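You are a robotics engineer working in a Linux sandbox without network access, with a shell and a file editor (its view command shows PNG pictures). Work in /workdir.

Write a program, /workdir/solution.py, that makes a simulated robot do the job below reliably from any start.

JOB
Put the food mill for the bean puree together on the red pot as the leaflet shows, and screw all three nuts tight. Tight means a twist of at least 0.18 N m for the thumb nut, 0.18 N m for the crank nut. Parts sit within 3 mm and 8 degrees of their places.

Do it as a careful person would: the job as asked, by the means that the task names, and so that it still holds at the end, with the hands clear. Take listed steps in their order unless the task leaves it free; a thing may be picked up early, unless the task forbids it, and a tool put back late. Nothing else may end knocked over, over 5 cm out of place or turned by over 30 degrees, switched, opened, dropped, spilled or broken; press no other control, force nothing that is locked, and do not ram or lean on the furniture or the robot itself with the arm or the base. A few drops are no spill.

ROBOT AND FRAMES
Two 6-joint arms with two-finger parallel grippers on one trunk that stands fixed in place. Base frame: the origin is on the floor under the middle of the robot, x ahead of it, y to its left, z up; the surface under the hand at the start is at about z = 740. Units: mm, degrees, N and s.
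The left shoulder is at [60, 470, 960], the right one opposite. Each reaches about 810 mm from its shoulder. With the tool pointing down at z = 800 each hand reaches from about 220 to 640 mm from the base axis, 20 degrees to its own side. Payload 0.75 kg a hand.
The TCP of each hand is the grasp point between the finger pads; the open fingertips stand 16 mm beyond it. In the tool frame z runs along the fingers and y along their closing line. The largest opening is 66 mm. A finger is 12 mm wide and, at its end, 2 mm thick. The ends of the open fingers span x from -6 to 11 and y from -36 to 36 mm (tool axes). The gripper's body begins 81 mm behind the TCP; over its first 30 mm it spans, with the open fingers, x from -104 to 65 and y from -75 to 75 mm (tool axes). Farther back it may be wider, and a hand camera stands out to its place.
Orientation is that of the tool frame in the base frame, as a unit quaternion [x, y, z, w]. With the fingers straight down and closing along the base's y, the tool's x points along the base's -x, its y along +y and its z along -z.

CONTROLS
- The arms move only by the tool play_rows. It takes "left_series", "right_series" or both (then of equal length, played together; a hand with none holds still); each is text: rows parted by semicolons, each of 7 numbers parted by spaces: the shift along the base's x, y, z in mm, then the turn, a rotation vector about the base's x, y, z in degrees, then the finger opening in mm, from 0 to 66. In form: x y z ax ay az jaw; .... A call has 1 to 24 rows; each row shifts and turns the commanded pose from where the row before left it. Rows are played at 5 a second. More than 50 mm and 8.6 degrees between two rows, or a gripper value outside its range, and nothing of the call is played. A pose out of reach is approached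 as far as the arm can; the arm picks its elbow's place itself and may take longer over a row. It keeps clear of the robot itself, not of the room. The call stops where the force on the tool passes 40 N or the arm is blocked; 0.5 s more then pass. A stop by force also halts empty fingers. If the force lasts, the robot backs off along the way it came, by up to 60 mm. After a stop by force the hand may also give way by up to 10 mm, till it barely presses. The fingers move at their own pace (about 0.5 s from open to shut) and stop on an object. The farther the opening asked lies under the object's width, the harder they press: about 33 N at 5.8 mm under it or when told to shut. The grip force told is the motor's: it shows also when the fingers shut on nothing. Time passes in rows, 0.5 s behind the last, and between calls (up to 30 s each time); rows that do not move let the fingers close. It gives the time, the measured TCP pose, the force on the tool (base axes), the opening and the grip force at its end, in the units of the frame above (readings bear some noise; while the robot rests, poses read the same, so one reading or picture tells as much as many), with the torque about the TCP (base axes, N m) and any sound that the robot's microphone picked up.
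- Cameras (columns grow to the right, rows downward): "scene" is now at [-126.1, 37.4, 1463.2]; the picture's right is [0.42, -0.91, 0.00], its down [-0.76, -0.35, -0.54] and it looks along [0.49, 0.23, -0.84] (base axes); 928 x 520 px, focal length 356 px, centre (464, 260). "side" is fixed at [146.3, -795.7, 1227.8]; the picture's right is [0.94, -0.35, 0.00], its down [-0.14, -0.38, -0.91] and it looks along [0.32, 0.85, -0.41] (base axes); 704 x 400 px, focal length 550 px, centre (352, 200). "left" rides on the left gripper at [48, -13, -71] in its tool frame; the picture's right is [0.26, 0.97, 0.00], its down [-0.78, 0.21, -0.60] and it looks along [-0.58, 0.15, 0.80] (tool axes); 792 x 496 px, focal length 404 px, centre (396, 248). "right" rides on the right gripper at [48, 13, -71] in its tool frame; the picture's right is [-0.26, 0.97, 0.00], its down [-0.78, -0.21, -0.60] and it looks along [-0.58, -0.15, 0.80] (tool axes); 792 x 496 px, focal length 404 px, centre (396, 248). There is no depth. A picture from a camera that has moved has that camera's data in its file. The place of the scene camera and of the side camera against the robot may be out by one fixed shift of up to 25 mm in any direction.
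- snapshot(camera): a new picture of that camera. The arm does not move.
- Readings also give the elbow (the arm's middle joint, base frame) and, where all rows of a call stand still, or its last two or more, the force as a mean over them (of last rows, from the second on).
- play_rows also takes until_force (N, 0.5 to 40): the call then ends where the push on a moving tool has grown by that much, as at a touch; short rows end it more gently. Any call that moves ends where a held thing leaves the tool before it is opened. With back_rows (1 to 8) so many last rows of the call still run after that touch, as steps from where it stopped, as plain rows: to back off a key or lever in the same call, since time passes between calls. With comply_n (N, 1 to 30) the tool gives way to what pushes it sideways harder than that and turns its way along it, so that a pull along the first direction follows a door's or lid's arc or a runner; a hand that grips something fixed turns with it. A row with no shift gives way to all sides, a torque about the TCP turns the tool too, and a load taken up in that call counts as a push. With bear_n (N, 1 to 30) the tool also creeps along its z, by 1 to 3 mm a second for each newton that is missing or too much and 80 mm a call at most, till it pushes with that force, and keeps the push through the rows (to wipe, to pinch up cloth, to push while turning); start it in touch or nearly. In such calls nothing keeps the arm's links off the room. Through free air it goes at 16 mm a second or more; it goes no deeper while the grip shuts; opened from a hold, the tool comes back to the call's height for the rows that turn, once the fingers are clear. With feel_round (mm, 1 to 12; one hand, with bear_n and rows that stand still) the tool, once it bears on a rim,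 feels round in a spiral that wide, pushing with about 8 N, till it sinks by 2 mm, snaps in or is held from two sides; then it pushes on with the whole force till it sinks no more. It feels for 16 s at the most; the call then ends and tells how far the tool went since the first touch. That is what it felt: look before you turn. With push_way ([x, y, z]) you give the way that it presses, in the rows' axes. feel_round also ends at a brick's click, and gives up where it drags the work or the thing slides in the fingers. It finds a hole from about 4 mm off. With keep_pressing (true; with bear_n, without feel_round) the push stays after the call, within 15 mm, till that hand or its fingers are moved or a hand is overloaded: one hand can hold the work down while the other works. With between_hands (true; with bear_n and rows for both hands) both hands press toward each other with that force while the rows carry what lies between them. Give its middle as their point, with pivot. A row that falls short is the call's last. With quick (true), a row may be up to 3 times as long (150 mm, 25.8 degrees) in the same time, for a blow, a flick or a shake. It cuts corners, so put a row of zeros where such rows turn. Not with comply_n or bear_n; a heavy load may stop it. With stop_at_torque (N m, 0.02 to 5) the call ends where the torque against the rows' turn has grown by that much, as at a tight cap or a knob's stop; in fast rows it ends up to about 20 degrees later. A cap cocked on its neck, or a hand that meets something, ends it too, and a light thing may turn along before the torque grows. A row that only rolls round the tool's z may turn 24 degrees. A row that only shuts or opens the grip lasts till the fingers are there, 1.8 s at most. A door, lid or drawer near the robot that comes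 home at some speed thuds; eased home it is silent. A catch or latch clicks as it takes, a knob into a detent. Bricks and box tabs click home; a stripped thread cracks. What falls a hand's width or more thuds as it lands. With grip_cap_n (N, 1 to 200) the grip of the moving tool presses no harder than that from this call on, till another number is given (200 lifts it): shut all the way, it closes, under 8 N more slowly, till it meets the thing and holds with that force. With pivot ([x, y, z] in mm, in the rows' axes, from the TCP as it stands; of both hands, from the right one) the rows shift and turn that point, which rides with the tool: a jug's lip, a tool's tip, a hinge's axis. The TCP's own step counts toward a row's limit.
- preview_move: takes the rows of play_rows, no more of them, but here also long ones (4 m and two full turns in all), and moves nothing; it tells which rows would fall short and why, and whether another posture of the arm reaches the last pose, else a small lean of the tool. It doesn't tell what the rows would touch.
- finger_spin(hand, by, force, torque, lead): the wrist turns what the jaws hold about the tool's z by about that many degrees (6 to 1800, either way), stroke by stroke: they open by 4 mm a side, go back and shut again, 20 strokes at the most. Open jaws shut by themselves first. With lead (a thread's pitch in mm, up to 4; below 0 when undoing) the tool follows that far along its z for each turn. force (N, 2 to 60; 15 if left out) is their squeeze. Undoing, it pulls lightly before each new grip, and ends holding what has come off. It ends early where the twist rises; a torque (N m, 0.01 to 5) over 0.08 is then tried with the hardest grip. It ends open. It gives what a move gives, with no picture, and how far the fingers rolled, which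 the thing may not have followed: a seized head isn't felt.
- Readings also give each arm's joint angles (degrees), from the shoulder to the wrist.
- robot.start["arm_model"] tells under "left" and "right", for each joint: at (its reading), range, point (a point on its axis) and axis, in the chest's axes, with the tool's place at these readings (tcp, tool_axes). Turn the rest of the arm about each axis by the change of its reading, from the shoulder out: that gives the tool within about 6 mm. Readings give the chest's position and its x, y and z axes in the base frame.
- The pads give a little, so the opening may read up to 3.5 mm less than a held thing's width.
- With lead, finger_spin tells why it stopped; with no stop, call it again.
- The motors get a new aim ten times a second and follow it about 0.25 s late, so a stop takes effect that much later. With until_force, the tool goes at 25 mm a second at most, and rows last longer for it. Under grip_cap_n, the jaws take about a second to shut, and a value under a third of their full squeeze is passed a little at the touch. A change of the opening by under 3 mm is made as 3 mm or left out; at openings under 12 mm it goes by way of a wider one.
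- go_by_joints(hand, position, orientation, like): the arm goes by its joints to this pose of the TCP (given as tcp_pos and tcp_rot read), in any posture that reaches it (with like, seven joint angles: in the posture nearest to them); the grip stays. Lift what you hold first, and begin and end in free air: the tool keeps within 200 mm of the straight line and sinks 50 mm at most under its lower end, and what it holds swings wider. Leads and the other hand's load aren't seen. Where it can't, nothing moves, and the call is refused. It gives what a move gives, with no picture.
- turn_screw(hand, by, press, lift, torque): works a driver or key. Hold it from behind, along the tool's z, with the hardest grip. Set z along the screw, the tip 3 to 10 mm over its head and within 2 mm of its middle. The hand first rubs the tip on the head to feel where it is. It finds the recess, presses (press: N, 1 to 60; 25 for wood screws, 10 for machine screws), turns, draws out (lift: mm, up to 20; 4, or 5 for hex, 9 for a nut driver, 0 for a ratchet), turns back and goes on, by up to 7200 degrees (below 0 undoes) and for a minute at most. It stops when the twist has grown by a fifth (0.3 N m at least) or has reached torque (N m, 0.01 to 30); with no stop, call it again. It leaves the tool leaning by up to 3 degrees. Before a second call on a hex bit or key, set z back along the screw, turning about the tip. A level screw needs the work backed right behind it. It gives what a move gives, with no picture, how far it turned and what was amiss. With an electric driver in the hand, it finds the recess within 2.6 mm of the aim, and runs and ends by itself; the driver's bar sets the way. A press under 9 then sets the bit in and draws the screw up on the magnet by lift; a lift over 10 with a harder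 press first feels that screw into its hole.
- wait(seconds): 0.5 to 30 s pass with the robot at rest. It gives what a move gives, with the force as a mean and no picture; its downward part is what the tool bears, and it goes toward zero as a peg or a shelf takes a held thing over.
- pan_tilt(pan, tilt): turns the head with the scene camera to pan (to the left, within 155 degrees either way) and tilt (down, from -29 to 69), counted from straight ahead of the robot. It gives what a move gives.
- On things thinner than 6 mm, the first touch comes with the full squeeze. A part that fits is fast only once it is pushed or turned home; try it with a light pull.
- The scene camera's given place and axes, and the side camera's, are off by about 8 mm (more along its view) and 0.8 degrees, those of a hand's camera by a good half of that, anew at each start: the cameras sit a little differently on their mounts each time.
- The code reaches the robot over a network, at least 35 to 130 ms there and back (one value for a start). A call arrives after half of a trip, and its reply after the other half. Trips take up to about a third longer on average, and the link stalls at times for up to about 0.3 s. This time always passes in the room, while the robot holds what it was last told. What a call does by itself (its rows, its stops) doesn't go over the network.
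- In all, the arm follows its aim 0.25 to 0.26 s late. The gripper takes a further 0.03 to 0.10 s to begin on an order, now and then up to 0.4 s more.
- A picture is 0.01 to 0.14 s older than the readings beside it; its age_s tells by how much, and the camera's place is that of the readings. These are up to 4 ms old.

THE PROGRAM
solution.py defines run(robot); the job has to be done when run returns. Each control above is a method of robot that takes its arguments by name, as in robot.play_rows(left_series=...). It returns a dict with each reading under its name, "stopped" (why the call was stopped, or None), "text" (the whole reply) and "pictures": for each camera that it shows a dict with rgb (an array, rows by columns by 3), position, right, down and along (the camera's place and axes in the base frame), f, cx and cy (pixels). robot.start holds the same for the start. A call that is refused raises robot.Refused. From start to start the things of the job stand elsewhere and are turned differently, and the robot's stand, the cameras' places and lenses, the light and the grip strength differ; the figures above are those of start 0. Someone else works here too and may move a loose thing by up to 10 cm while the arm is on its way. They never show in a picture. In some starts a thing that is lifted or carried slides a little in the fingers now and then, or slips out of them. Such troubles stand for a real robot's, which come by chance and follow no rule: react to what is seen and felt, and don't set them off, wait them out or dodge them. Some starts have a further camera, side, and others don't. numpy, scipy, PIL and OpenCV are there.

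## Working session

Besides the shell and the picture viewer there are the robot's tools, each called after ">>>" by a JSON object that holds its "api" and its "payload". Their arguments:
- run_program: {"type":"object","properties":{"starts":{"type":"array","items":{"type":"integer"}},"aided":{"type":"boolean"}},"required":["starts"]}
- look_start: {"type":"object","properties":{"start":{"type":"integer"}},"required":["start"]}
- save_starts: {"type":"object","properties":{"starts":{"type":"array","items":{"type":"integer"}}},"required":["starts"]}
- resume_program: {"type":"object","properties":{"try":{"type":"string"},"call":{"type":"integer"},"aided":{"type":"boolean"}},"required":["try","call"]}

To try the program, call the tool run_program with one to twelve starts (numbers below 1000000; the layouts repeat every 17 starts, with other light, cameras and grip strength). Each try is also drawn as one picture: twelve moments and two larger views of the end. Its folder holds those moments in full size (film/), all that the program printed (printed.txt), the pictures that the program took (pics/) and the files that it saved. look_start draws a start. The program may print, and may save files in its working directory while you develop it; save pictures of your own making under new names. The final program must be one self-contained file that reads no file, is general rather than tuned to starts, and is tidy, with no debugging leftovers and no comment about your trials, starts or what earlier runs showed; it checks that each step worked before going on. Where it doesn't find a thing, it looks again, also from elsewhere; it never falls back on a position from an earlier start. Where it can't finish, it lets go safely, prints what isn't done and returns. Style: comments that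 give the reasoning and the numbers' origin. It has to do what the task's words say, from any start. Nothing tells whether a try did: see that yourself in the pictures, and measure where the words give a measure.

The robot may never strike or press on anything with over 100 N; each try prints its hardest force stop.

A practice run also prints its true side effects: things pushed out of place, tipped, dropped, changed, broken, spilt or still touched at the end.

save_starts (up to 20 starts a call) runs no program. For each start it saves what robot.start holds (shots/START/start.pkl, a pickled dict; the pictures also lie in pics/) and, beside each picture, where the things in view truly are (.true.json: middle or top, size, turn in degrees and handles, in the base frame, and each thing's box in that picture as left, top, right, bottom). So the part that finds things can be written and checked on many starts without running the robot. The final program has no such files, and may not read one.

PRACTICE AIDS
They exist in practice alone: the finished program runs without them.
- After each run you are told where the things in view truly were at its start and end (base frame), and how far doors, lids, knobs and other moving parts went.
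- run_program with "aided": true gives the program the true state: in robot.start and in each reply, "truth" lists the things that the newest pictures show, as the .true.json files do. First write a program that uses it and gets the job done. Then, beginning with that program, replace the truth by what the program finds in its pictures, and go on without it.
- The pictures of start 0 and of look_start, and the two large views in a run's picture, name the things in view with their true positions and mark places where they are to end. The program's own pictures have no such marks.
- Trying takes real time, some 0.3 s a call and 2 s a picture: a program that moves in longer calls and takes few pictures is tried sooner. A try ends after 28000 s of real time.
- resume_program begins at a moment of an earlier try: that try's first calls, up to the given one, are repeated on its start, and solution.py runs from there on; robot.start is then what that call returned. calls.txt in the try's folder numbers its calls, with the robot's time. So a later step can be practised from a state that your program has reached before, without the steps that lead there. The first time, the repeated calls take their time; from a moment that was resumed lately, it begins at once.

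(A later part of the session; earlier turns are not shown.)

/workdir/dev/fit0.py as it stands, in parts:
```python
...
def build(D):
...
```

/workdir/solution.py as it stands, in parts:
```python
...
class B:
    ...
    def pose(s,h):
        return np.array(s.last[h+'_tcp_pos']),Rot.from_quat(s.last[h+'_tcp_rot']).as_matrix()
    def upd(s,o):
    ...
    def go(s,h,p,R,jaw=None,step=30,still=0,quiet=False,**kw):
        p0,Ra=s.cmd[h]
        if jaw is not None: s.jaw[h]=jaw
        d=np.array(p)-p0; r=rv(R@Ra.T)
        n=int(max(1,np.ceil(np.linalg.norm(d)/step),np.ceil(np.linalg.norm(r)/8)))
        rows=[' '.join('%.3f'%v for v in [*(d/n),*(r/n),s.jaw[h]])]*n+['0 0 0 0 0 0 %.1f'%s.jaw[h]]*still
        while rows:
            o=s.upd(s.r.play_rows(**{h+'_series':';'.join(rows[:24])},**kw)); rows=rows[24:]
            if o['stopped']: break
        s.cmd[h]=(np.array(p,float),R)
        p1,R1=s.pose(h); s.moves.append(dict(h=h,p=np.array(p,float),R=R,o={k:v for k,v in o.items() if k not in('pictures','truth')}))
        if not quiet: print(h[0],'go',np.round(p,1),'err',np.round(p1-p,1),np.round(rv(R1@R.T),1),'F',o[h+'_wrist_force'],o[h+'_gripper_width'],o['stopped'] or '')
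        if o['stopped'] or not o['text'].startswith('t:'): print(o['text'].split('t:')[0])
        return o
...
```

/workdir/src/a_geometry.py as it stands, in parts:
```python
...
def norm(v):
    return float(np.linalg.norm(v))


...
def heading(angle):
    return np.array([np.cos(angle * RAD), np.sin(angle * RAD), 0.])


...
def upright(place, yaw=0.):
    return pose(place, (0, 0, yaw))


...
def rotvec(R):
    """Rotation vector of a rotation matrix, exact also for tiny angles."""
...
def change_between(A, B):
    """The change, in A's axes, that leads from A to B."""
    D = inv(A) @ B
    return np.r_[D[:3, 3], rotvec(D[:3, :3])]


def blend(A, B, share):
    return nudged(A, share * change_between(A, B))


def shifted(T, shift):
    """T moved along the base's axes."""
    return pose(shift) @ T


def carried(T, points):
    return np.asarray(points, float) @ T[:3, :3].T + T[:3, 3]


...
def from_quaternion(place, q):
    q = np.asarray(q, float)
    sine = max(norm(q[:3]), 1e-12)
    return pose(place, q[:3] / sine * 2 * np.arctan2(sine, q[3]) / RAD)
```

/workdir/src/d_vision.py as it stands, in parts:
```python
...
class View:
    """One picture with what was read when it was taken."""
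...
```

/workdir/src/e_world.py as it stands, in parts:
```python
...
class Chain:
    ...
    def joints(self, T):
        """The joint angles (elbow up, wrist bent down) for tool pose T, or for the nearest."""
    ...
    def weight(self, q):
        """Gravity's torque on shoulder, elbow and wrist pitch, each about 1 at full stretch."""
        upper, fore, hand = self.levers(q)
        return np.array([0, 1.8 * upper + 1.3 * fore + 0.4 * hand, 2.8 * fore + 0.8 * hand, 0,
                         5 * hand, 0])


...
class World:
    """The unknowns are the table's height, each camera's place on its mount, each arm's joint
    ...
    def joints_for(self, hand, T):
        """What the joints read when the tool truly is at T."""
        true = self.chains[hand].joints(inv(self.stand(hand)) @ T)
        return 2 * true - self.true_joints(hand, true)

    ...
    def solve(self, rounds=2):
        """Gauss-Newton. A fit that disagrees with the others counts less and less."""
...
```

```bash
cd /workdir; cat > src/f_arm.py <<'E'


# ----------------------------------------------------------------------------------------
# Moving an arm whose joints are soft and have friction.
# ----------------------------------------------------------------------------------------

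class Trouble(Exception):
    """A step didn't work; the text says what was seen or felt."""


class Arm:
    """A joint rests anywhere within a dead band round its aim, and that band sags with the
    load. So each aim leads the wanted angle by the sag and by half the band, and the rest is
    corrected from the readings. Only changes of the aim are sent, never the aim itself."""

    # Degrees, from the difference between commanded and read angles.
    SAG = np.array([0, -1.55, -.75, 0, 0, 0])
    BAND, BAND_PER_LOAD = np.array([.2, .05, .45, .12, .12, .25]), np.array([0, .93, 0, 0, 0, 0])
    # Turning a big joint back by less than this is less exact than making up for it elsewhere.
    LEAST_RETURN = np.array([.25, .25, .5, .04, .04, .1])
    # What errors cost: 1 mm sideways as much as 2.5 mm of height, 2 degrees of lean, 0.5 of yaw.
    COST = np.array([1, 1, .4, .5, .5, 2])
    OPEN = 66.

    def __init__(self, robot, world, hand):
        self.robot, self.world, self.hand, self.chain = robot, world, hand, world.chains[hand]
        self.jaw, self.band_scale = self.OPEN, np.ones(6)
        self.take_over(robot.start)

    def read(self, reply):
        self.q = self.chain.joints(from_quaternion(reply[self.hand + '_tcp_pos'],
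                                                   reply[self.hand + '_tcp_rot']))
        self.width = reply[self.hand + '_gripper_width']
        return reply

    def take_over(self, reply):
        """After a call in which the robot chose the aim, assume it is the read pose."""
        self.read(reply)
        self.way = np.zeros(6)
        self.aim = self.q + self.lead(self.q, self.way)
        return reply

    @property
    def tool(self):
        return self.world.tool(self.hand, self.q)

    def band(self, q):
        return (self.BAND + self.BAND_PER_LOAD * np.abs(self.chain.weight(q))) * self.band_scale

    def lead(self, q, way):
        return self.SAG * self.chain.weight(q) + way * self.band(q)

    def play(self, steps, **options):
        rows = ['%.3f %.3f %.3f %.4f %.4f %.4f %.1f' % (*step, self.jaw) for step in steps]
        for first in range(0, len(rows), 24):
            series = {self.hand + '_series': ';'.join(rows[first:first + 24])}
            reply = self.read(self.robot.play_rows(**series, **options))
            if reply['stopped']:
                self.take_over(reply)
                raise Trouble('the %s arm was stopped: %s' % (self.hand, reply['stopped']))
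        return reply

    def follow(self, path, rest, touching=False):
        """Run through the joint angles in `path`, a row each, then stand for `rest` rows.
        Unless the tool may be touching something, the lag is then taken to be the dead band."""
        start, former, way = self.q, self.way, self.way.copy()
        moved, before, aims = np.zeros(6, bool), self.q, [self.aim]
        for q in path:
            moving = np.abs(q - before) > 1e-4
            way[moving], moved = np.sign(q - before)[moving], moved | moving
            if before is start:                 # take up the slack before anything moves
                aims.append(np.where(moving, start + self.lead(start, way), self.aim))
            aims.append(np.where(moved, q + self.lead(q, way), self.aim))
            before = q
        steps, poses = [], [self.chain.tool(aim) for aim in aims]
        for A, B in zip(poses, poses[1:]):
            step = np.r_[(B - A)[:3, 3], rotvec((B @ inv(A))[:3, :3])]
            count = int(np.ceil(max(norm(step[:3]) / 48, norm(step[3:]) / 8.4, 1e-6)))
            steps += [step / count] * count
        self.aim, self.way = aims[-1], way
        self.play(steps + [np.zeros(6)] * rest)
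        if touching:
            return
        # A small move that turns a joint back shows how wide its band really is.
        turned = (way * former < 0) & (np.abs(path[-1] - start) < 2.5)
        short = way * (path[-1] - self.q) / (2 * self.band(self.q))
        self.band_scale = np.clip(self.band_scale * (1 + 0.5 * short * turned), 0.4, 2.5)
        self.aim = np.where(moved, self.q + self.lead(self.q, way), self.aim)

    def swing(self, T, speed=40., rest=3):
        """A long move: round the waist, so that it neither cuts through the arm's own stand
        nor rolls the wrist past its stop. `speed` is the most mm in a row."""
        start, goal, free = self.q, self.world.joints_for(self.hand, T), np.r_[0, 1, 1, 1, 1, 0]
        A, B = self.chain.tool(start * free), self.chain.tool(goal * free)
        turn = np.abs(goal - start)
        length = norm((B - A)[:3, 3]) + turn[0] * RAD * norm((A + B)[:2, 3] / 2
                                                              - self.chain.shoulder[:2])
        angle = norm(change_between(A, B)[3:]) + norm(rotvec(upright(0, 0)[:3, :3])) + max(
            abs(goal[5] - start[5] - goal[0] + start[0]), 0.5 * turn[5])
        count = int(np.ceil(max(length / speed, angle / min(8., speed / 4)))) + 2
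        # The first and last two rows are shorter, so that a held part isn't jerked.
        pace = np.minimum(np.minimum(np.arange(count), np.arange(count)[::-1]) + 1, 3)
        path = []
        for share in np.cumsum(pace) / pace.sum():
            L = shifted(blend(A, B, share), 0)
            path.append(np.where(free, self.chain.joints(L), start + share * (goal - start)))
        self.follow(path, rest)

    def toward(self, T, point):
        """Joint angles that bring `point` (tool frame) to its place under T and spare the
        joints tiny returns."""
        goal = self.world.joints_for(self.hand, T)
        step = goal - self.q
        axes, points = self.chain.axes(goal)
        tip = carried(self.chain.tool(goal), point)
        J = self.COST[:, None] * np.c_[np.cross(axes, tip - points) * RAD, axes].T
        hold, wanted = np.zeros(6, bool), J @ step
        for _ in range(3):
            hold |= np.abs(step) < np.where(step * self.way > 0, 0.03, self.LEAST_RETURN)
            A = J * ~hold
            start = (goal - self.q) * ~hold
            step = start + np.linalg.solve(A.T @ A + 0.05 * np.eye(6), A.T @ (wanted - A @ start))
        return self.q + step

    def glide(self, T, point=(0, 0, 0), speed=6., rest=3, touching=False):
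        """A short, straight move."""
        A, B = self.chain.tool(self.q), self.chain.tool(self.toward(T, point))
        change, goal = change_between(A, B), self.toward(T, point)
        count = int(np.ceil(max(norm(change[:3]), 3 * norm(change[3:]), 1e-6) / speed))
        still = np.abs(goal - self.q) < 1e-6
        path = [np.where(still, self.q, self.chain.joints(blend(A, B, (i + 1) / count)))
                for i in range(count)]
        self.follow(path, rest, touching)

    def error(self, T, point=(0, 0, 0)):
        """How far `point` (base axes) and the tool's turn are from their places under T."""
        tool = self.tool
        return np.r_[carried(tool, point) - carried(T, point), rotvec((tool @ inv(T))[:3, :3])]

    def settle(self, T, point=(0, 0, 0), within=0.3, tries=6):
        """Correct until `point` is within so many mm sideways; height and lean count less."""
        for _ in range(tries):
            error = self.error(T, point)
            if (norm(error[:2]) < within and abs(error[2]) < 1 + 5 * within
                    and norm(error[3:5]) < 0.6 + within and abs(error[5]) < 0.05 + within):
                return True
            self.glide(T, point, speed=3.)
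        return False

    def grip(self, opening, force=200):
        """Set the fingers and tell the opening that they reach."""
        self.jaw = float(np.clip(opening, 0, self.OPEN))
        self.play([np.zeros(6)] * (4 if force > 100 else 7), grip_cap_n=force)
        return self.width

    def look(self):
        picture = self.robot.snapshot(camera=self.hand)['pictures'][self.hand]
        return View(self.hand, picture, self.q, self.width)
E
python - <<'E'
s=open('/workdir/src/f_arm.py').read()
s=s.replace('''        angle = norm(change_between(A, B)[3:]) + norm(rotvec(upright(0, 0)[:3, :3])) + max(
            abs(goal[5] - start[5] - goal[0] + start[0]), 0.5 * turn[5])
''','''        angle = norm(change_between(A, B)[3:]) + abs(goal[5] - start[5] - goal[0] + start[0])
''')
s=s.replace('''        path = []
        for share in np.cumsum(pace) / pace.sum():
            L = shifted(blend(A, B, share), 0)
            path.append(np.where(free, self.chain.joints(L), start + share * (goal - start)))
        self.follow(path, rest)
''','''        self.follow([np.where(free, self.chain.joints(blend(A, B, share)),
                              start + share * (goal - start))
                     for share in np.cumsum(pace) / pace.sum()], rest)
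''')
s=s.replace('''        A, B = self.chain.tool(self.q), self.chain.tool(self.toward(T, point))
        change, goal = change_between(A, B), self.toward(T, point)
''','''        goal = self.toward(T, point)
        A, B = self.chain.tool(self.q), self.chain.tool(goal)
        change = change_between(A, B)
''')
open('/workdir/src/f_arm.py','w').write(s)
E
cat > build.py <<'E'
import sys,glob
# build.py [extra files...]: concatenates src/ (and development extras) into solution.py
files=sorted(glob.glob('/workdir/src/[0a-z]_*.py'))+sys.argv[1:]
open('/workdir/solution.py','w').write(''.join(open(f).read() for f in files))
compile(open('/workdir/solution.py').read(),'solution.py','exec')
E
cat > dev/t_servo.py <<'E'

def run(robot):
    np.set_printoptions(suppress=True,linewidth=200,precision=2)
    W=World(robot.start); a=Arm(robot,W,'left'); r=Arm(robot,W,'right')
    DOWN=pose(turn=(0,180,0)); rng=np.random.default_rng(0)
    r.swing(pose((300,-500,1000))@DOWN); print('right',r.error(pose((300,-500,1000))@DOWN))
    for rad,az,yaw in ((480,-40,0),(580,-30,-60),(350,-20,30),(560,-50,-130),(420,-45,60),(585,-35,0)):
        p=np.r_[(a.chain.shoulder+rad*heading(az))[:2],915]; T=upright(p,yaw)@DOWN; pt=(3,0,20)
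        a.swing(shifted(T,(0,0,30))); print('\nswing',rad,a.error(shifted(T,(0,0,30)),pt),a.band_scale)
        a.glide(T,pt); print(' glide',a.error(T,pt))
        for k in range(5):
            e=a.error(T,pt)
            if norm(e[:2])<.2 and abs(e[5])<.2: break
            q0=a.q; g=a.toward(T,pt); a.glide(T,pt,speed=3); print('  fix',a.error(T,pt),'want',g-q0,'got',a.q-q0)
        for dz in (5,5,12):
            T=shifted(T,(0,0,-dz)); q0=a.q; g=a.toward(T,pt); a.glide(T,pt,speed=1.5); print('  down',a.error(T,pt),'want',g-q0,'got',a.q-q0)
        t0=a.tool; a.read(robot.wait(seconds=1.5)); print('  creep',a.error(t0,pt))
E
python build.py dev/t_servo.py
```

```text
(no output)
```

>>> {"api": "run_program", "payload": {"starts": [0], "aided": true}}

```text
start 0: the program ran to its end; ended at 145 s after 64 calls; force stops 0; side effects: none; picture: runs/008_start0/film.png
truly, at the start (base frame, mm): enamel pot middle [450.0, 134.0, 782.0], turned -87.0 degrees; mill bowl middle [434.0, 474.0, 790.0], turned -88.0 degrees; sieve disc middle [629.0, -232.0, 749.0], turned 69.0 degrees; mill paddle middle [357.0, -111.0, 792.0], turned 3.0 degrees; spacer bush middle [266.0, 57.0, 761.0], turned -135.0 degrees; bridge bar middle [231.0, 336.0, 745.0], turned -96.0 degrees; crank middle [347.0, -234.0, 763.0], turned -164.0 degrees; thumb nut middle [276.0, 127.0, 749.0], turned -32.0 degrees; thumb nut middle [259.0, -61.0, 749.0], turned 122.0 degrees; crank nut middle [463.0, -113.0, 751.0], turned -59.0 degrees; leaflet middle [739.0, 77.0, 873.0], turned -92.0 degrees
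truly, at the end (base frame, mm): enamel pot middle [450.0, 134.0, 782.0], turned -87.0 degrees; mill bowl middle [434.0, 474.0, 790.0], turned -88.0 degrees; sieve disc middle [629.0, -232.0, 749.0], turned 69.0 degrees; mill paddle middle [357.0, -111.0, 792.0], turned 3.0 degrees; spacer bush middle [266.0, 57.0, 761.0], turned -135.0 degrees; bridge bar middle [231.0, 336.0, 745.0], turned -96.0 degrees; crank middle [347.0, -234.0, 763.0], turned -164.0 degrees; thumb nut middle [276.0, 127.0, 749.0], turned -32.0 degrees; thumb nut middle [259.0, -61.0, 749.0], turned 122.0 degrees; crank nut middle [463.0, -113.0, 751.0], turned -59.0 degrees; leaflet middle [739.0, 77.0, 873.0], turned -92.0 degrees; rice pan middle [312.0, -614.0, 761.0], turned -90.0 degrees; bean pan middle [510.0, -598.0, 761.0], turned -90.0 degrees; pan rack middle [330.0, -804.0, 796.0], turned -90.0 degrees; small inner pot middle [560.0, -804.0, 810.0], turned -90.0 degrees
1  -1.48 -0.14] got [-0.07  0.59  0.22  0.14 -0.89 -0.18]
  creep [-0.22  0.14 -0.8   0.1   0.05  0.  ]

swing 420 [-0.41 -1.28  1.6   0.1   0.06 -0.16] [0.78 1.09 1.12 0.96 1.86 1.19]
 glide [-0.74  0.82 -0.3   0.14  0.21  0.51]
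  fix [-0.6   1.02 -2.8   0.1   0.06  0.1 ] want [ 0.    0.    0.    0.   -0.29 -0.51] got [ 0.01  0.09  0.39 -0.09 -0.61 -0.37]
  fix [-0.83  1.3  -2.9   0.04  0.16  0.1 ] want [ 0.    0.    0.    0.08 -0.29 -0.13] got [-0.06 -0.04  0.08  0.12 -0.01 -0.11]
  fix [ 0.17  0.2  -0.6   0.04  0.16  0.1 ] want [ 0.    0.   -0.6   0.07  0.52  0.  ] got [ 0.01  0.09 -0.61 -0.    0.52  0.01]
  fix [ 0.37  0.1  -0.4   0.04  0.16  0.1 ] want [0.   0.   0.   0.05 0.   0.  ] got [-0.01  0.02 -0.08 -0.    0.05 -0.01]
  fix [ 0.57 -0.   -0.2   0.04  0.16  0.1 ] want [0.   0.   0.   0.07 0.05 0.  ] got [-0.01  0.02 -0.08 -0.    0.05 -0.01]
  down [ 0.09 -0.44  0.21 -0.07  0.36  0.  ] want [ 0.    0.19  0.71  0.09 -1.04  0.  ] got [-0.03  0.37  0.38  0.24 -0.7  -0.22]
  down [-0.33  0.31 -1.29 -0.21  0.14  0.  ] want [ 0.    0.2   0.78 -0.07 -1.18  0.  ] got [-0.01  0.19  1.07 -0.05 -1.51  0.01]
  down [ 0.05  0.06  1.11 -0.35 -0.07  0.1 ] want [ 0.    0.98  0.75  0.   -1.68  0.  ] got [ 0.01  0.69  0.97 -0.05 -1.91  0.13]
  creep [-0.25  0.31 -0.4   0.04  0.16 -0.  ]

swing 585 [-6.84  5.26 -2.09  0.34  0.11  0.11] [0.78 1.09 1.29 1.   2.5  1.33]
 glide [ 0.42 -0.3  -3.59  0.11  0.23 -0.34]
  fix [ 0.14 -0.6   2.49 -0.34 -0.11  0.34] want [ 0.   -1.59  2.47  0.   -1.13  0.34] got [-0.03 -1.85  2.5   0.18 -1.2   0.69]
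  fix [ 0.04 -0.29 15.07 -0.69 -0.69 -0.11] want [ 0.    0.    0.   -0.11  0.12 -0.37] got [-0.    0.61 -3.69 -0.04  2.42 -0.46]
  fix [ 6.04 -2.58 -0.76 -0.92 -1.26  0.11] want [ 0.   -0.35  3.66 -0.07 -2.35  0.  ] got [-0.1   0.19  2.72 -0.15 -3.52  0.09]
  fix [ 0.56 -0.88 -0.09 -0.34  0.11 -0.  ] want [ 0.   -0.54  0.94  0.35  1.17  0.  ] got [ 0.05  0.64 -1.42  0.33  2.23  0.01]
  fix [ 0.12 -0.58  0.31 -0.34  0.23  0.  ] want [ 0.   -1.19  2.35 -0.11 -1.06  0.  ] got [-0.02 -0.22  0.37  0.07 -0.05 -0.01]
  down [ 0.16  0.08  0.01 -0.46  0.11 -0.  ] want [ 0.   -2.26  5.52 -0.12 -3.26  0.  ] got [-0.07 -2.86  6.7   0.02 -4.01 -0.09]
  down [ 0.46  0.76  0.61 -0.23  0.11  0.11] want [ 0.   -0.16  1.29  0.   -0.96  0.  ] got [-0.   -0.27  1.39 -0.19 -0.98  0.08]
  down [-0.88  0.18 -0.49 -0.46  0.23  0.11] want [ 0.   -0.89  4.17  0.22 -3.24  0.  ] got [ 0.03 -1.63  5.71  0.25 -4.11  0.02]
  creep [ 0.   0.1  0.4 -0.  -0.   0. ]
```

```bash
cd /workdir; head -52 runs/008_start0/printed.txt | cut -c1-150
```

```text
right [ 0.2   0.5  -2.6   0.    0.46  0.11]

swing 480 [ 1.4  -1.56 -0.1  -0.   -0.   -0.  ] [1. 1. 1. 1. 1. 1.]
 glide [-2.28  1.14 -2.39 -0.    0.23 -0.11]
  fix [ 0.46  0.28  0.21  0.11  0.11 -0.  ] want [ 0.    0.21 -0.83 -0.16  0.44  0.16] got [-0.06  0.36 -1.11 -0.17  0.74  0.11]
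  fix [0.76 0.08 0.71 0.11 0.11 0.  ] want [0.   0.   0.   0.   0.04 0.  ] got [-0.    0.04 -0.17 -0.    0.13 -0.  ]
  fix [0.86 0.07 0.71 0.11 0.11 0.11] want [0.   0.   0.   0.   0.13 0.  ] got [-0.01  0.02 -0.03  0.    0.01  0.11]
  fix [0.72 0.47 0.81 0.11 0.23 0.11] want [0.   0.   0.   0.   0.15 0.  ] got [-0.06 -0.01 -0.    0.08  0.1  -0.08]
  fix [-1.04  0.2   1.24  0.23  0.69  0.34] want [0.   0.   0.   0.2  0.06 0.  ] got [ 0.06  0.07 -0.19  0.22  0.54  0.24]
  down [ 2.02 -0.86  1.08 -0.23 -0.34  0.34] want [ 0.    0.03  1.18 -0.14 -1.88 -0.31] got [ 0.01  0.07  0.9  -0.33 -2.05  0.09]
  down [ 0.5  -0.13  0.1  -0.23  0.   -0.23] want [ 0.    0.27  0.77  0.18 -0.63 -0.4 ] got [-0.05  0.24  0.79  0.23 -0.77 -0.69]
  down [-0.08  0.71  0.31  0.    0.23  0.57] want [ 0.    0.8   1.1   0.06 -1.75  0.21] got [-0.02  0.8   1.03 -0.03 -1.5   0.78]
  creep [-0.14  0.2  -0.49 -0.    0.11  0.  ]

swing 580 [-2.24  2.69 -0.9  -0.04  0.16 -0.26] [1.   1.   1.   0.69 0.4  0.88]
 glide [ 0.09  0.02 -0.22 -0.51  0.03  0.1 ]
  down [ 0.39  0.12  0.98 -0.51  0.03  0.1 ] want [ 0.    0.    0.91  0.   -0.76 -0.1 ] got [-0.02 -0.12  0.96 -0.   -0.84 -0.03]
  down [-0.05 -0.75  7.67 -0.71  0.15  0.1 ] want [ 0.    0.    1.14  0.07 -0.93  0.  ] got [ 0.01  0.14 -0.6   0.23  0.46  0.04]
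  down [ 1.61 -0.15 -3.31 -0.4   0.23  0.25] want [ 0.   -0.46  4.66 -0.19 -3.97  0.  ] got [-0.05  0.24  3.94 -0.23 -3.95  0.05]
  creep [ 0.  -0.   0.2 -0.  -0.   0. ]

swing 350 [-1.04  0.44 -5.75 -0.54  0.69 -0.45] [1.   1.   1.   0.52 0.4  0.88]
 glide [-0.45 -0.06 -0.61  0.14 -0.08  0.38]
  fix [-0.56 -0.06 -1.01  0.14 -0.08  0.27] want [ 0.    0.    0.   -0.05 -0.11 -0.36] got [ 0.01  0.02  0.06 -0.   -0.08 -0.1 ]
  fix [-0.67  0.07 -1.01  0.14 -0.08 -0.34] want [ 0.    0.    0.   -0.06 -0.13 -0.24] got [-0.01 -0.02  0.03  0.   -0.01 -0.62]
  fix [ 1.02  0.24 -1.44  0.4  -0.6   0.13] want [ 0.    0.    0.   -0.05 -0.16  0.36] got [ 0.14  0.03  0.05 -0.48 -0.48  0.84]
  fix [-0.58 -1.6  -1.89 -0.58 -0.04  0.13] want [-0.29  0.    0.    0.69  0.23 -0.74] got [-0.33  0.02  0.08  1.27  0.09 -0.93]
  fix [ 0.08  0.64 -2.21  0.06 -0.22 -0.2 ] want [ 0.    0.    0.   -0.5   0.    0.11] got [ 0.04  0.03  0.02 -0.76 -0.01  0.06]
  down [-1.36 -0.15  0.01 -0.17  0.19  0.02] want [ 0.    0.4   0.08  0.18 -0.29  0.12] got [-0.02  0.27  0.25  0.41 -0.21  0.01]
  down [ 0.87  0.72 -0.2   0.08  0.14  0.27] want [ 0.    0.59  0.3  -0.18 -1.02  0.07] got [-0.1   0.81  0.06 -0.29 -0.83  0.29]
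  down [ 0.7   0.69  0.39 -0.05 -0.25  0.02] want [ 0.    0.96  1.31  0.   -2.43 -0.26] got [ 0.02  0.83  1.4  -0.01 -2.65 -0.22]
  creep [-0.31  0.14 -0.3   0.11  0.03  0.  ]

swing 560 [ 1.02 -0.47  0.19 -0.15  0.06  0.05] [0.78 1.02 1.   0.4  0.85 0.54]
 glide [-0.13  0.94 -0.2   0.16  0.2   0.05]
  fix [-0.75 -0.03  0.01  0.26 -0.01 -0.1 ] want [ 0.05 -0.06  0.07  0.   -0.26  0.  ] got [ 0.2   0.04 -0.11 -0.22  0.01  0.05]
  fix [ 0.24 -0.76  0.32 -0.12 -0.56 -0.2 ] want [ 0.   -0.09  0.17 -0.15 -0.27  0.  ] got [ 0.04 -0.44  0.76 -0.18 -0.96 -0.05]
  fix [ 0.61 -0.19  0.32  0.09 -0.46 -0.31] want [ 0.    0.34 -0.58 -0.07  0.69  0.  ] got [-0.04  0.22 -0.41 -0.06  0.41 -0.15]
  fix [ 0.08 -0.29 -0.28  0.41 -0.06 -0.46] want [ 0.    0.13 -0.17  0.1   0.28  0.3 ] got [ 0.01  0.57 -0.96  0.1   0.89 -0.15]
  fix [-0.72  0.19  0.22  0.3  -0.11  0.05] want [ 0.   -0.45  0.78  0.   -0.61  0.46] got [ 0.02 -0.45  0.74  0.03 -0.4   0.53]
  down [ 0.97 -0.07  3.63  0.08 -0.72  0.57] want [ 0.    0.    0.99 -0.11 -1.19  0.  ] got [ 0.01 -0.27  0.81 -0.33 -1.1   0.54]
  down [-0.89  0.41 -3.48  0.35 -0.21  0.16] want [ 0.    0.39  0.91  0.19 -0.91 -0.57] got [ 0.03  0.34  1.68  0.22 -1.49 -0.37]
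  down [ 0.29 -0.74  1.61  0.2  -0.16  0.05] want [ 0.    0.33  1.02 -0.1  -1.48 -0.14] got [-0.07  0.59  0.22  0.14 -0.89 -0.18]
  creep [-0.22  0.14 -0.8   0.1   0.05  0.  ]

swing 420 [-0.41 -1.28  1.6   0.1   0.06 -0.16] [0.78 1.09 1.12 0.96 1.86 1.19]
 glide [-0.74  0.82 -0.3   0.14  0.21  0.51]
  fix [-0.6   1.02 -2.8   0.1   0.06  0.1 ] want [ 0.    0.    0.    0.   -0.29 -0.51] got [ 0.01  0.09  0.39 -0.09 -0.61 -0.37]
  fix [-0.83  1.3  -2.9   0.04  0.16  0.1 ] want [ 0.    0.    0.    0.08 -0.29 -0.13] got [-0.06 -0.04  0.08  0.12 -0.01 -0.11]
  fix [ 0.17  0.2  -0.6   0.04  0.16  0.1 ] want [ 0.    0.   -0.6   0.07  0.52  0.  ] got [ 0.01  0.09 -0.61 -0.    0.52  0.01]
  fix [ 0.37  0.1  -0.4   0.04  0.16  0.1 ] want [0.   0.   0.   0.05 0.   0.  ] got [-0.01  0.02 -0.08 -0.    0.05 -0.01]
  fix [ 0.57 -0.   -0.2   0.04  0.16  0.1 ] want [0.   0.   0.   0.07 0.05 0.  ] got [-0.01  0.02 -0.08 -0.    0.05 -0.01]
```

```bash
cd /workdir; cat > dev/t_servo.py <<'E'

def run(robot):
    np.set_printoptions(suppress=True,linewidth=250,precision=2)
    W=World(robot.start); a=Arm(robot,W,'left')
    DOWN=pose(turn=(0,180,0))
    T=upright((60+500,470,900),0)@DOWN
    a.swing(T); a.glide(T)
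    def raw(du,rest=1,n=1):
        A,B=a.chain.tool(a.aim),a.chain.tool(a.aim+du); a.aim=a.aim+du
        return a.play([np.r_[(B-A)[:3,3],rotvec((B@inv(A))[:3,:3])]/n]*n+[np.zeros(6)]*rest)
    for j,st,ax in ((4,.07,0),(3,.07,1),(0,.04,1)):
        p0=a.tool[:3,3].copy(); out=[]
        for k in range(36):
            raw(np.eye(6)[j]*st*(1 if k<18 else -1)); out.append((a.tool[:3,3]-p0)[ax])
        print('joint',j,'step',st,np.round(out[:18],1),np.round(out[18:],1))
    for n,rest in ((8,3),(3,3)):
      du=np.array([1,1.,1.5,1.5,-2.5,1.5]); p0=a.tool
      for k in range(5):
        raw(-du*2,1,2); raw(du,1,1); o=raw(du,rest,n); print('rep',n,a.error(p0),o['left_joint angles'])
    for k in range(4): o=robot.wait(seconds=1); a.read(o); print('wait',a.error(p0))
E
python build.py dev/t_servo.py
```

```text
(no output)
```

>>> {"api": "run_program", "payload": {"starts": [0], "aided": true}}

```text
start 0: the program ran to its end; ended at 160 s after 144 calls; force stops 0; side effects: none; picture: runs/009_start0/film.png
truly, at the start (base frame, mm): enamel pot middle [450.0, 134.0, 782.0], turned -87.0 degrees; mill bowl middle [434.0, 474.0, 790.0], turned -88.0 degrees; sieve disc middle [629.0, -232.0, 749.0], turned 69.0 degrees; mill paddle middle [357.0, -111.0, 792.0], turned 3.0 degrees; spacer bush middle [266.0, 57.0, 761.0], turned -135.0 degrees; bridge bar middle [231.0, 336.0, 745.0], turned -96.0 degrees; crank middle [347.0, -234.0, 763.0], turned -164.0 degrees; thumb nut middle [276.0, 127.0, 749.0], turned -32.0 degrees; thumb nut middle [259.0, -61.0, 749.0], turned 122.0 degrees; crank nut middle [463.0, -113.0, 751.0], turned -59.0 degrees; leaflet middle [739.0, 77.0, 873.0], turned -92.0 degrees
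truly, at the end (base frame, mm): enamel pot middle [450.0, 134.0, 782.0], turned -87.0 degrees; mill bowl middle [434.0, 474.0, 790.0], turned -88.0 degrees; sieve disc middle [629.0, -232.0, 749.0], turned 69.0 degrees; mill paddle middle [357.0, -111.0, 792.0], turned 3.0 degrees; spacer bush middle [266.0, 57.0, 761.0], turned -135.0 degrees; bridge bar middle [231.0, 336.0, 745.0], turned -96.0 degrees; crank middle [347.0, -234.0, 763.0], turned -164.0 degrees; thumb nut middle [276.0, 127.0, 749.0], turned -32.0 degrees; thumb nut middle [259.0, -61.0, 749.0], turned 122.0 degrees; crank nut middle [463.0, -113.0, 751.0], turned -59.0 degrees; leaflet middle [739.0, 77.0, 873.0], turned -92.0 degrees
joint 4 step 0.07 [-1.6 -1.5 -1.4 -1.  -1.1 -1.1 -1.1 -1.4 -1.7 -1.7 -1.8 -3.7 -3.3 -3.1 -3.1 -3.2 -3.2 -5. ] [-5.  -4.9 -4.9 -4.8 -4.7 -4.  -4.  -3.9 -3.9 -3.9 -3.8 -2.4 -2.3 -2.3 -2.2 -2.2 -2.2  0.5]
joint 3 step 0.07 [ 0.  -1.4 -1.3 -1.3 -1.3 -1.3 -1.6 -1.6 -2.7 -2.7 -2.6 -2.6 -2.6 -4.  -4.  -3.9 -3.9 -3.9] [-3.9 -3.9 -3.9 -3.8 -3.8 -3.4 -3.4 -3.4 -3.3 -3.3 -3.2 -1.5 -1.5 -1.5 -1.5 -1.3 -1.3 -1.3]
joint 0 step 0.04 [ 0.1  0.1  0.1  0.   0.   0.   0.1 -0.4 -0.5 -0.9 -1.  -2.  -2.5 -2.7 -2.7 -3.6 -3.6 -4. ] [-4.  -4.1 -4.1 -4.1 -4.2 -4.2 -4.2 -4.1 -4.1 -4.  -4.  -3.9 -3.5 -3.2 -3.1 -3.  -2.9 -1.1]
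rep 8 [ 1.2   4.8   5.3   0.   -0.57  0.23] [-0.6, 32.8, 0.0, 72.4, 0.3, 74.7, -0.6]
rep 8 [ 0.9   5.2   5.9   0.46 -0.69  0.11] [-0.4, 32.6, 0.0, 72.7, -0.2, 74.6, -0.5]
rep 8 [ 0.9   5.3   5.4  -0.   -0.57  0.12] [-0.6, 32.7, 0.0, 72.6, 0.3, 74.6, -0.8]
rep 8 [ 0.3   5.6   4.5   0.34 -0.46  0.23] [-0.6, 32.6, 0.0, 72.9, 0.0, 74.5, -0.5]
rep 8 [ 0.2   6.1   4.4   0.23 -0.23 -0.  ] [-0.6, 32.9, 0.0, 72.4, 0.1, 75.0, -0.8]
rep 3 [-1.2  -0.6  -0.7  -0.34 -0.23  0.34] [-0.7, 32.5, 0.0, 73.2, 0.4, 74.3, -0.7]
rep 3 [-0.8   0.6  -0.2  -0.   -0.11 -0.11] [-0.7, 32.6, 0.0, 72.9, 0.1, 74.6, -0.9]
rep 3 [ 0.3   0.3  -1.2  -0.11 -0.23  0.34] [-0.7, 32.8, 0.0, 72.7, 0.2, 74.5, -0.6]
rep 3 [-0.6   0.3  -1.4   0.12 -0.11  0.34] [-0.6, 32.7, 0.0, 73.1, 0.0, 74.4, -0.5]
rep 3 [ 0.6   1.8  -0.1  -0.11 -0.34  0.23] [-0.9, 32.7, 0.0, 72.7, 0.2, 74.5, -0.9]
wait [ 0.4   1.7  -0.5  -0.11 -0.23  0.23]
wait [ 0.    1.7  -0.6  -0.11 -0.23  0.23]
wait [-0.1   1.6  -1.   -0.11 -0.23  0.23]
wait [-0.1   1.3  -1.3  -0.11 -0.11  0.23]
```

```bash
cd /workdir; cat > dev/layouts.py <<'E'
import json,glob,numpy as np
def layout(n):
    T={}
    for m in (n,n+17):
        T1={}
        for f in glob.glob(f'/workdir/shots/{m}/pics/*.true.json'):
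            for t in json.load(open(f))['things']: T1[(t['name'],tuple(t['centre']))]=t
        T.update(T1)
    return list(T.values())
if __name__=='__main__':
  for n in range(17):
    s=''
    for t in sorted(layout(n),key=lambda t:t['name']):
        c=np.array(t['centre'][:2]); nm=t['name'].split()[-1][:4] if 'nut' not in t['name'] else t['name'][0]+'nut'
        if nm in('pan','rack','leaf') or 'inner' in t['name']: continue
        s+=' %s %d/%d'%(nm,np.hypot(*(c-(60,470))),np.hypot(*(c-(60,-470))))
    print(n,s)
E
python dev/layouts.py
```

```text
0  bar 217/823 cran 760/371 cnut 708/538 pot 514/718 bowl 374/1015 padd 652/465 disc 903/616 bush 461/565 tnut 405/634 tnut 567/454
1  bar 242/1013 cran 404/606 cnut 770/566 pot 379/813 bowl 479/1212 padd 494/647 disc 847/672 bush 596/585 tnut 506/512 tnut 653/515
2  bar 366/852 cran 398/665 cnut 677/455 pot 592/686 bowl 494/960 padd 816/575 disc 932/376 bush 723/493 tnut 575/492 tnut 618/428
3  bar 273/964 cran 397/680 cnut 657/565 pot 538/803 bowl 475/1072 padd 714/660 disc 870/590 bush 750/382 tnut 624/502 tnut 784/440
4  bar 334/944 cran 463/687 cnut 732/564 pot 600/777 bowl 544/1033 padd 784/687 disc 962/615 bush 733/366 tnut 871/507 tnut 804/342
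5  bar 361/817 cran 468/559 cnut 746/482 pot 653/656 bowl 605/1004 padd 892/283 disc 942/546 bush 677/400 tnut 897/385 tnut 752/348
6  bar 303/883 cran 404/650 cnut 646/459 pot 597/756 bowl 502/1053 padd 760/617 disc 954/524 bush 930/297 tnut 684/396 tnut 914/370
7  bar 235/855 cran 616/437 cnut 856/580 pot 529/660 bowl 408/963 padd 756/623 disc 867/251 bush 879/519 tnut 441/574 tnut 802/457
8  bar 386/881 cran 586/621 cnut 831/439 pot 582/878 bowl 574/1152 padd 731/713 disc 915/650 bush 643/550 tnut 655/640 tnut 585/542
9  bar 224/1039 cran 531/625 cnut 573/464 pot 449/830 bowl 432/1128 padd 727/315 disc 723/526 bush 738/689 tnut 453/584 tnut 515/530
10  bar 276/910 cran 697/424 cnut 602/562 pot 525/742 bowl 467/1046 padd 774/647 disc 843/498 bush 494/546 tnut 663/539 tnut 873/368
11  bar 281/908 cran 634/493 cnut 775/578 pot 562/826 bowl 504/1114 padd 652/628 disc 860/492 bush 367/736 tnut 736/399 tnut 539/606
12  bar 254/949 cran 309/750 cnut 769/727 pot 548/811 bowl 455/1088 padd 604/614 disc 744/516 bush 699/401 tnut 465/653 tnut 548/538
13  bar 289/1050 cran 460/634 cnut 734/493 pot 539/839 bowl 510/1101 padd 682/705 disc 814/604 bush 582/499 tnut 420/702 tnut 738/382 tnut 421/702
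14  bar 264/911 cran 455/622 cnut 588/548 pot 501/863 pot 501/864 bowl 434/1133 padd 685/729 disc 670/404 bush 516/578 tnut 772/582 tnut 546/651 tnut 771/583 tnut 545/652
15  bar 273/868 cran 486/599 cnut 737/443 pot 604/723 bowl 449/986 padd 753/580 disc 943/536 bush 662/471 tnut 812/369 tnut 887/277
16  bar 383/953 cran 628/534 cnut 609/462 pot 458/764 pot 458/765 bowl 529/1171 padd 777/453 disc 940/652 bush 523/635 tnut 505/594 tnut 536/492 tnut 504/595 tnut 535/493
```

```bash
cd /workdir; cat > /tmp/a.py <<'E'
import sys; sys.path.insert(0,'/workdir/dev')
from layouts import *
for n in range(17):
    L=layout(n); lf=[t for t in L if t['name']=='leaflet']; pot=[t for t in L if t['name']=='enamel pot'][0]
    s=f"{n} pot {pot['centre'][:2]} {pot['yaw']}"
    if lf:
        l=lf[0]; c=np.array(l['centre'][:2]); a=np.radians(l['yaw']); u=np.array([np.cos(a),np.sin(a)]); s+=f" leaf {l['centre'][:2]} {l['yaw']} {l['size']} tilt {l['tilt']}"
        ds=sorted((round(float(np.hypot(max(abs((np.array(t['centre'][:2])-c)@u)-210,0),np.cross(np.r_[u,0],np.r_[np.array(t['centre'][:2])-c,0])[2]))),t['name'][-5:]) for t in L if t is not l and t['name']!='leaflet')
        s+=str(ds[:3])
    print(s)
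E
python /tmp/a.py
```

```text
0 pot [450.0, 134.0] -87.0 leaf [739.0, 77.0] -92.0 [420.0, 193.0, 265.0] tilt 0[(143, ' disc'), (269, 'k nut'), (291, 'l pot')]
1 pot [386.0, 275.0] -92.0 leaf [693.0, 178.0] -80.0 [420.0, 193.0, 265.0] tilt 0[(139, ' disc'), (236, 'k nut'), (285, 'l pot')]
2 pot [491.0, 64.0] -89.0 leaf [806.0, 99.0] -91.0 [420.0, 193.0, 265.0] tilt 0[(256, 'addle'), (273, ' bowl'), (314, 'l pot')]
3 pot [519.0, 189.0] -84.0
4 pot [555.0, 130.0] -87.0
5 pot [516.0, 2.0] -108.0
6 pot [540.0, 115.0] 0.0
7 pot [422.0, 83.0] -88.0 leaf [730.0, 54.0] -90.0 [420.0, 193.0, 265.0] tilt 0[(161, 'k nut'), (170, 'addle'), (221, ' bush')]
8 pot [591.0, 230.0] -87.0
9 pot [457.0, 260.0] -81.0 leaf [732.0, 331.0] -87.0 [420.0, 193.0, 265.0] tilt 0[(215, ' bush'), (245, ' bowl'), (278, 'l pot')]
10 pot [474.0, 146.0] -88.0
11 pot [551.0, 195.0] -86.0
12 pot [532.0, 190.0] -88.0
13 pot [538.0, 220.0] -88.0
14 pot [517.0, 263.0] -84.0
15 pot [525.0, 84.0] -83.0
16 pot [430.0, 199.0] 88.0
```

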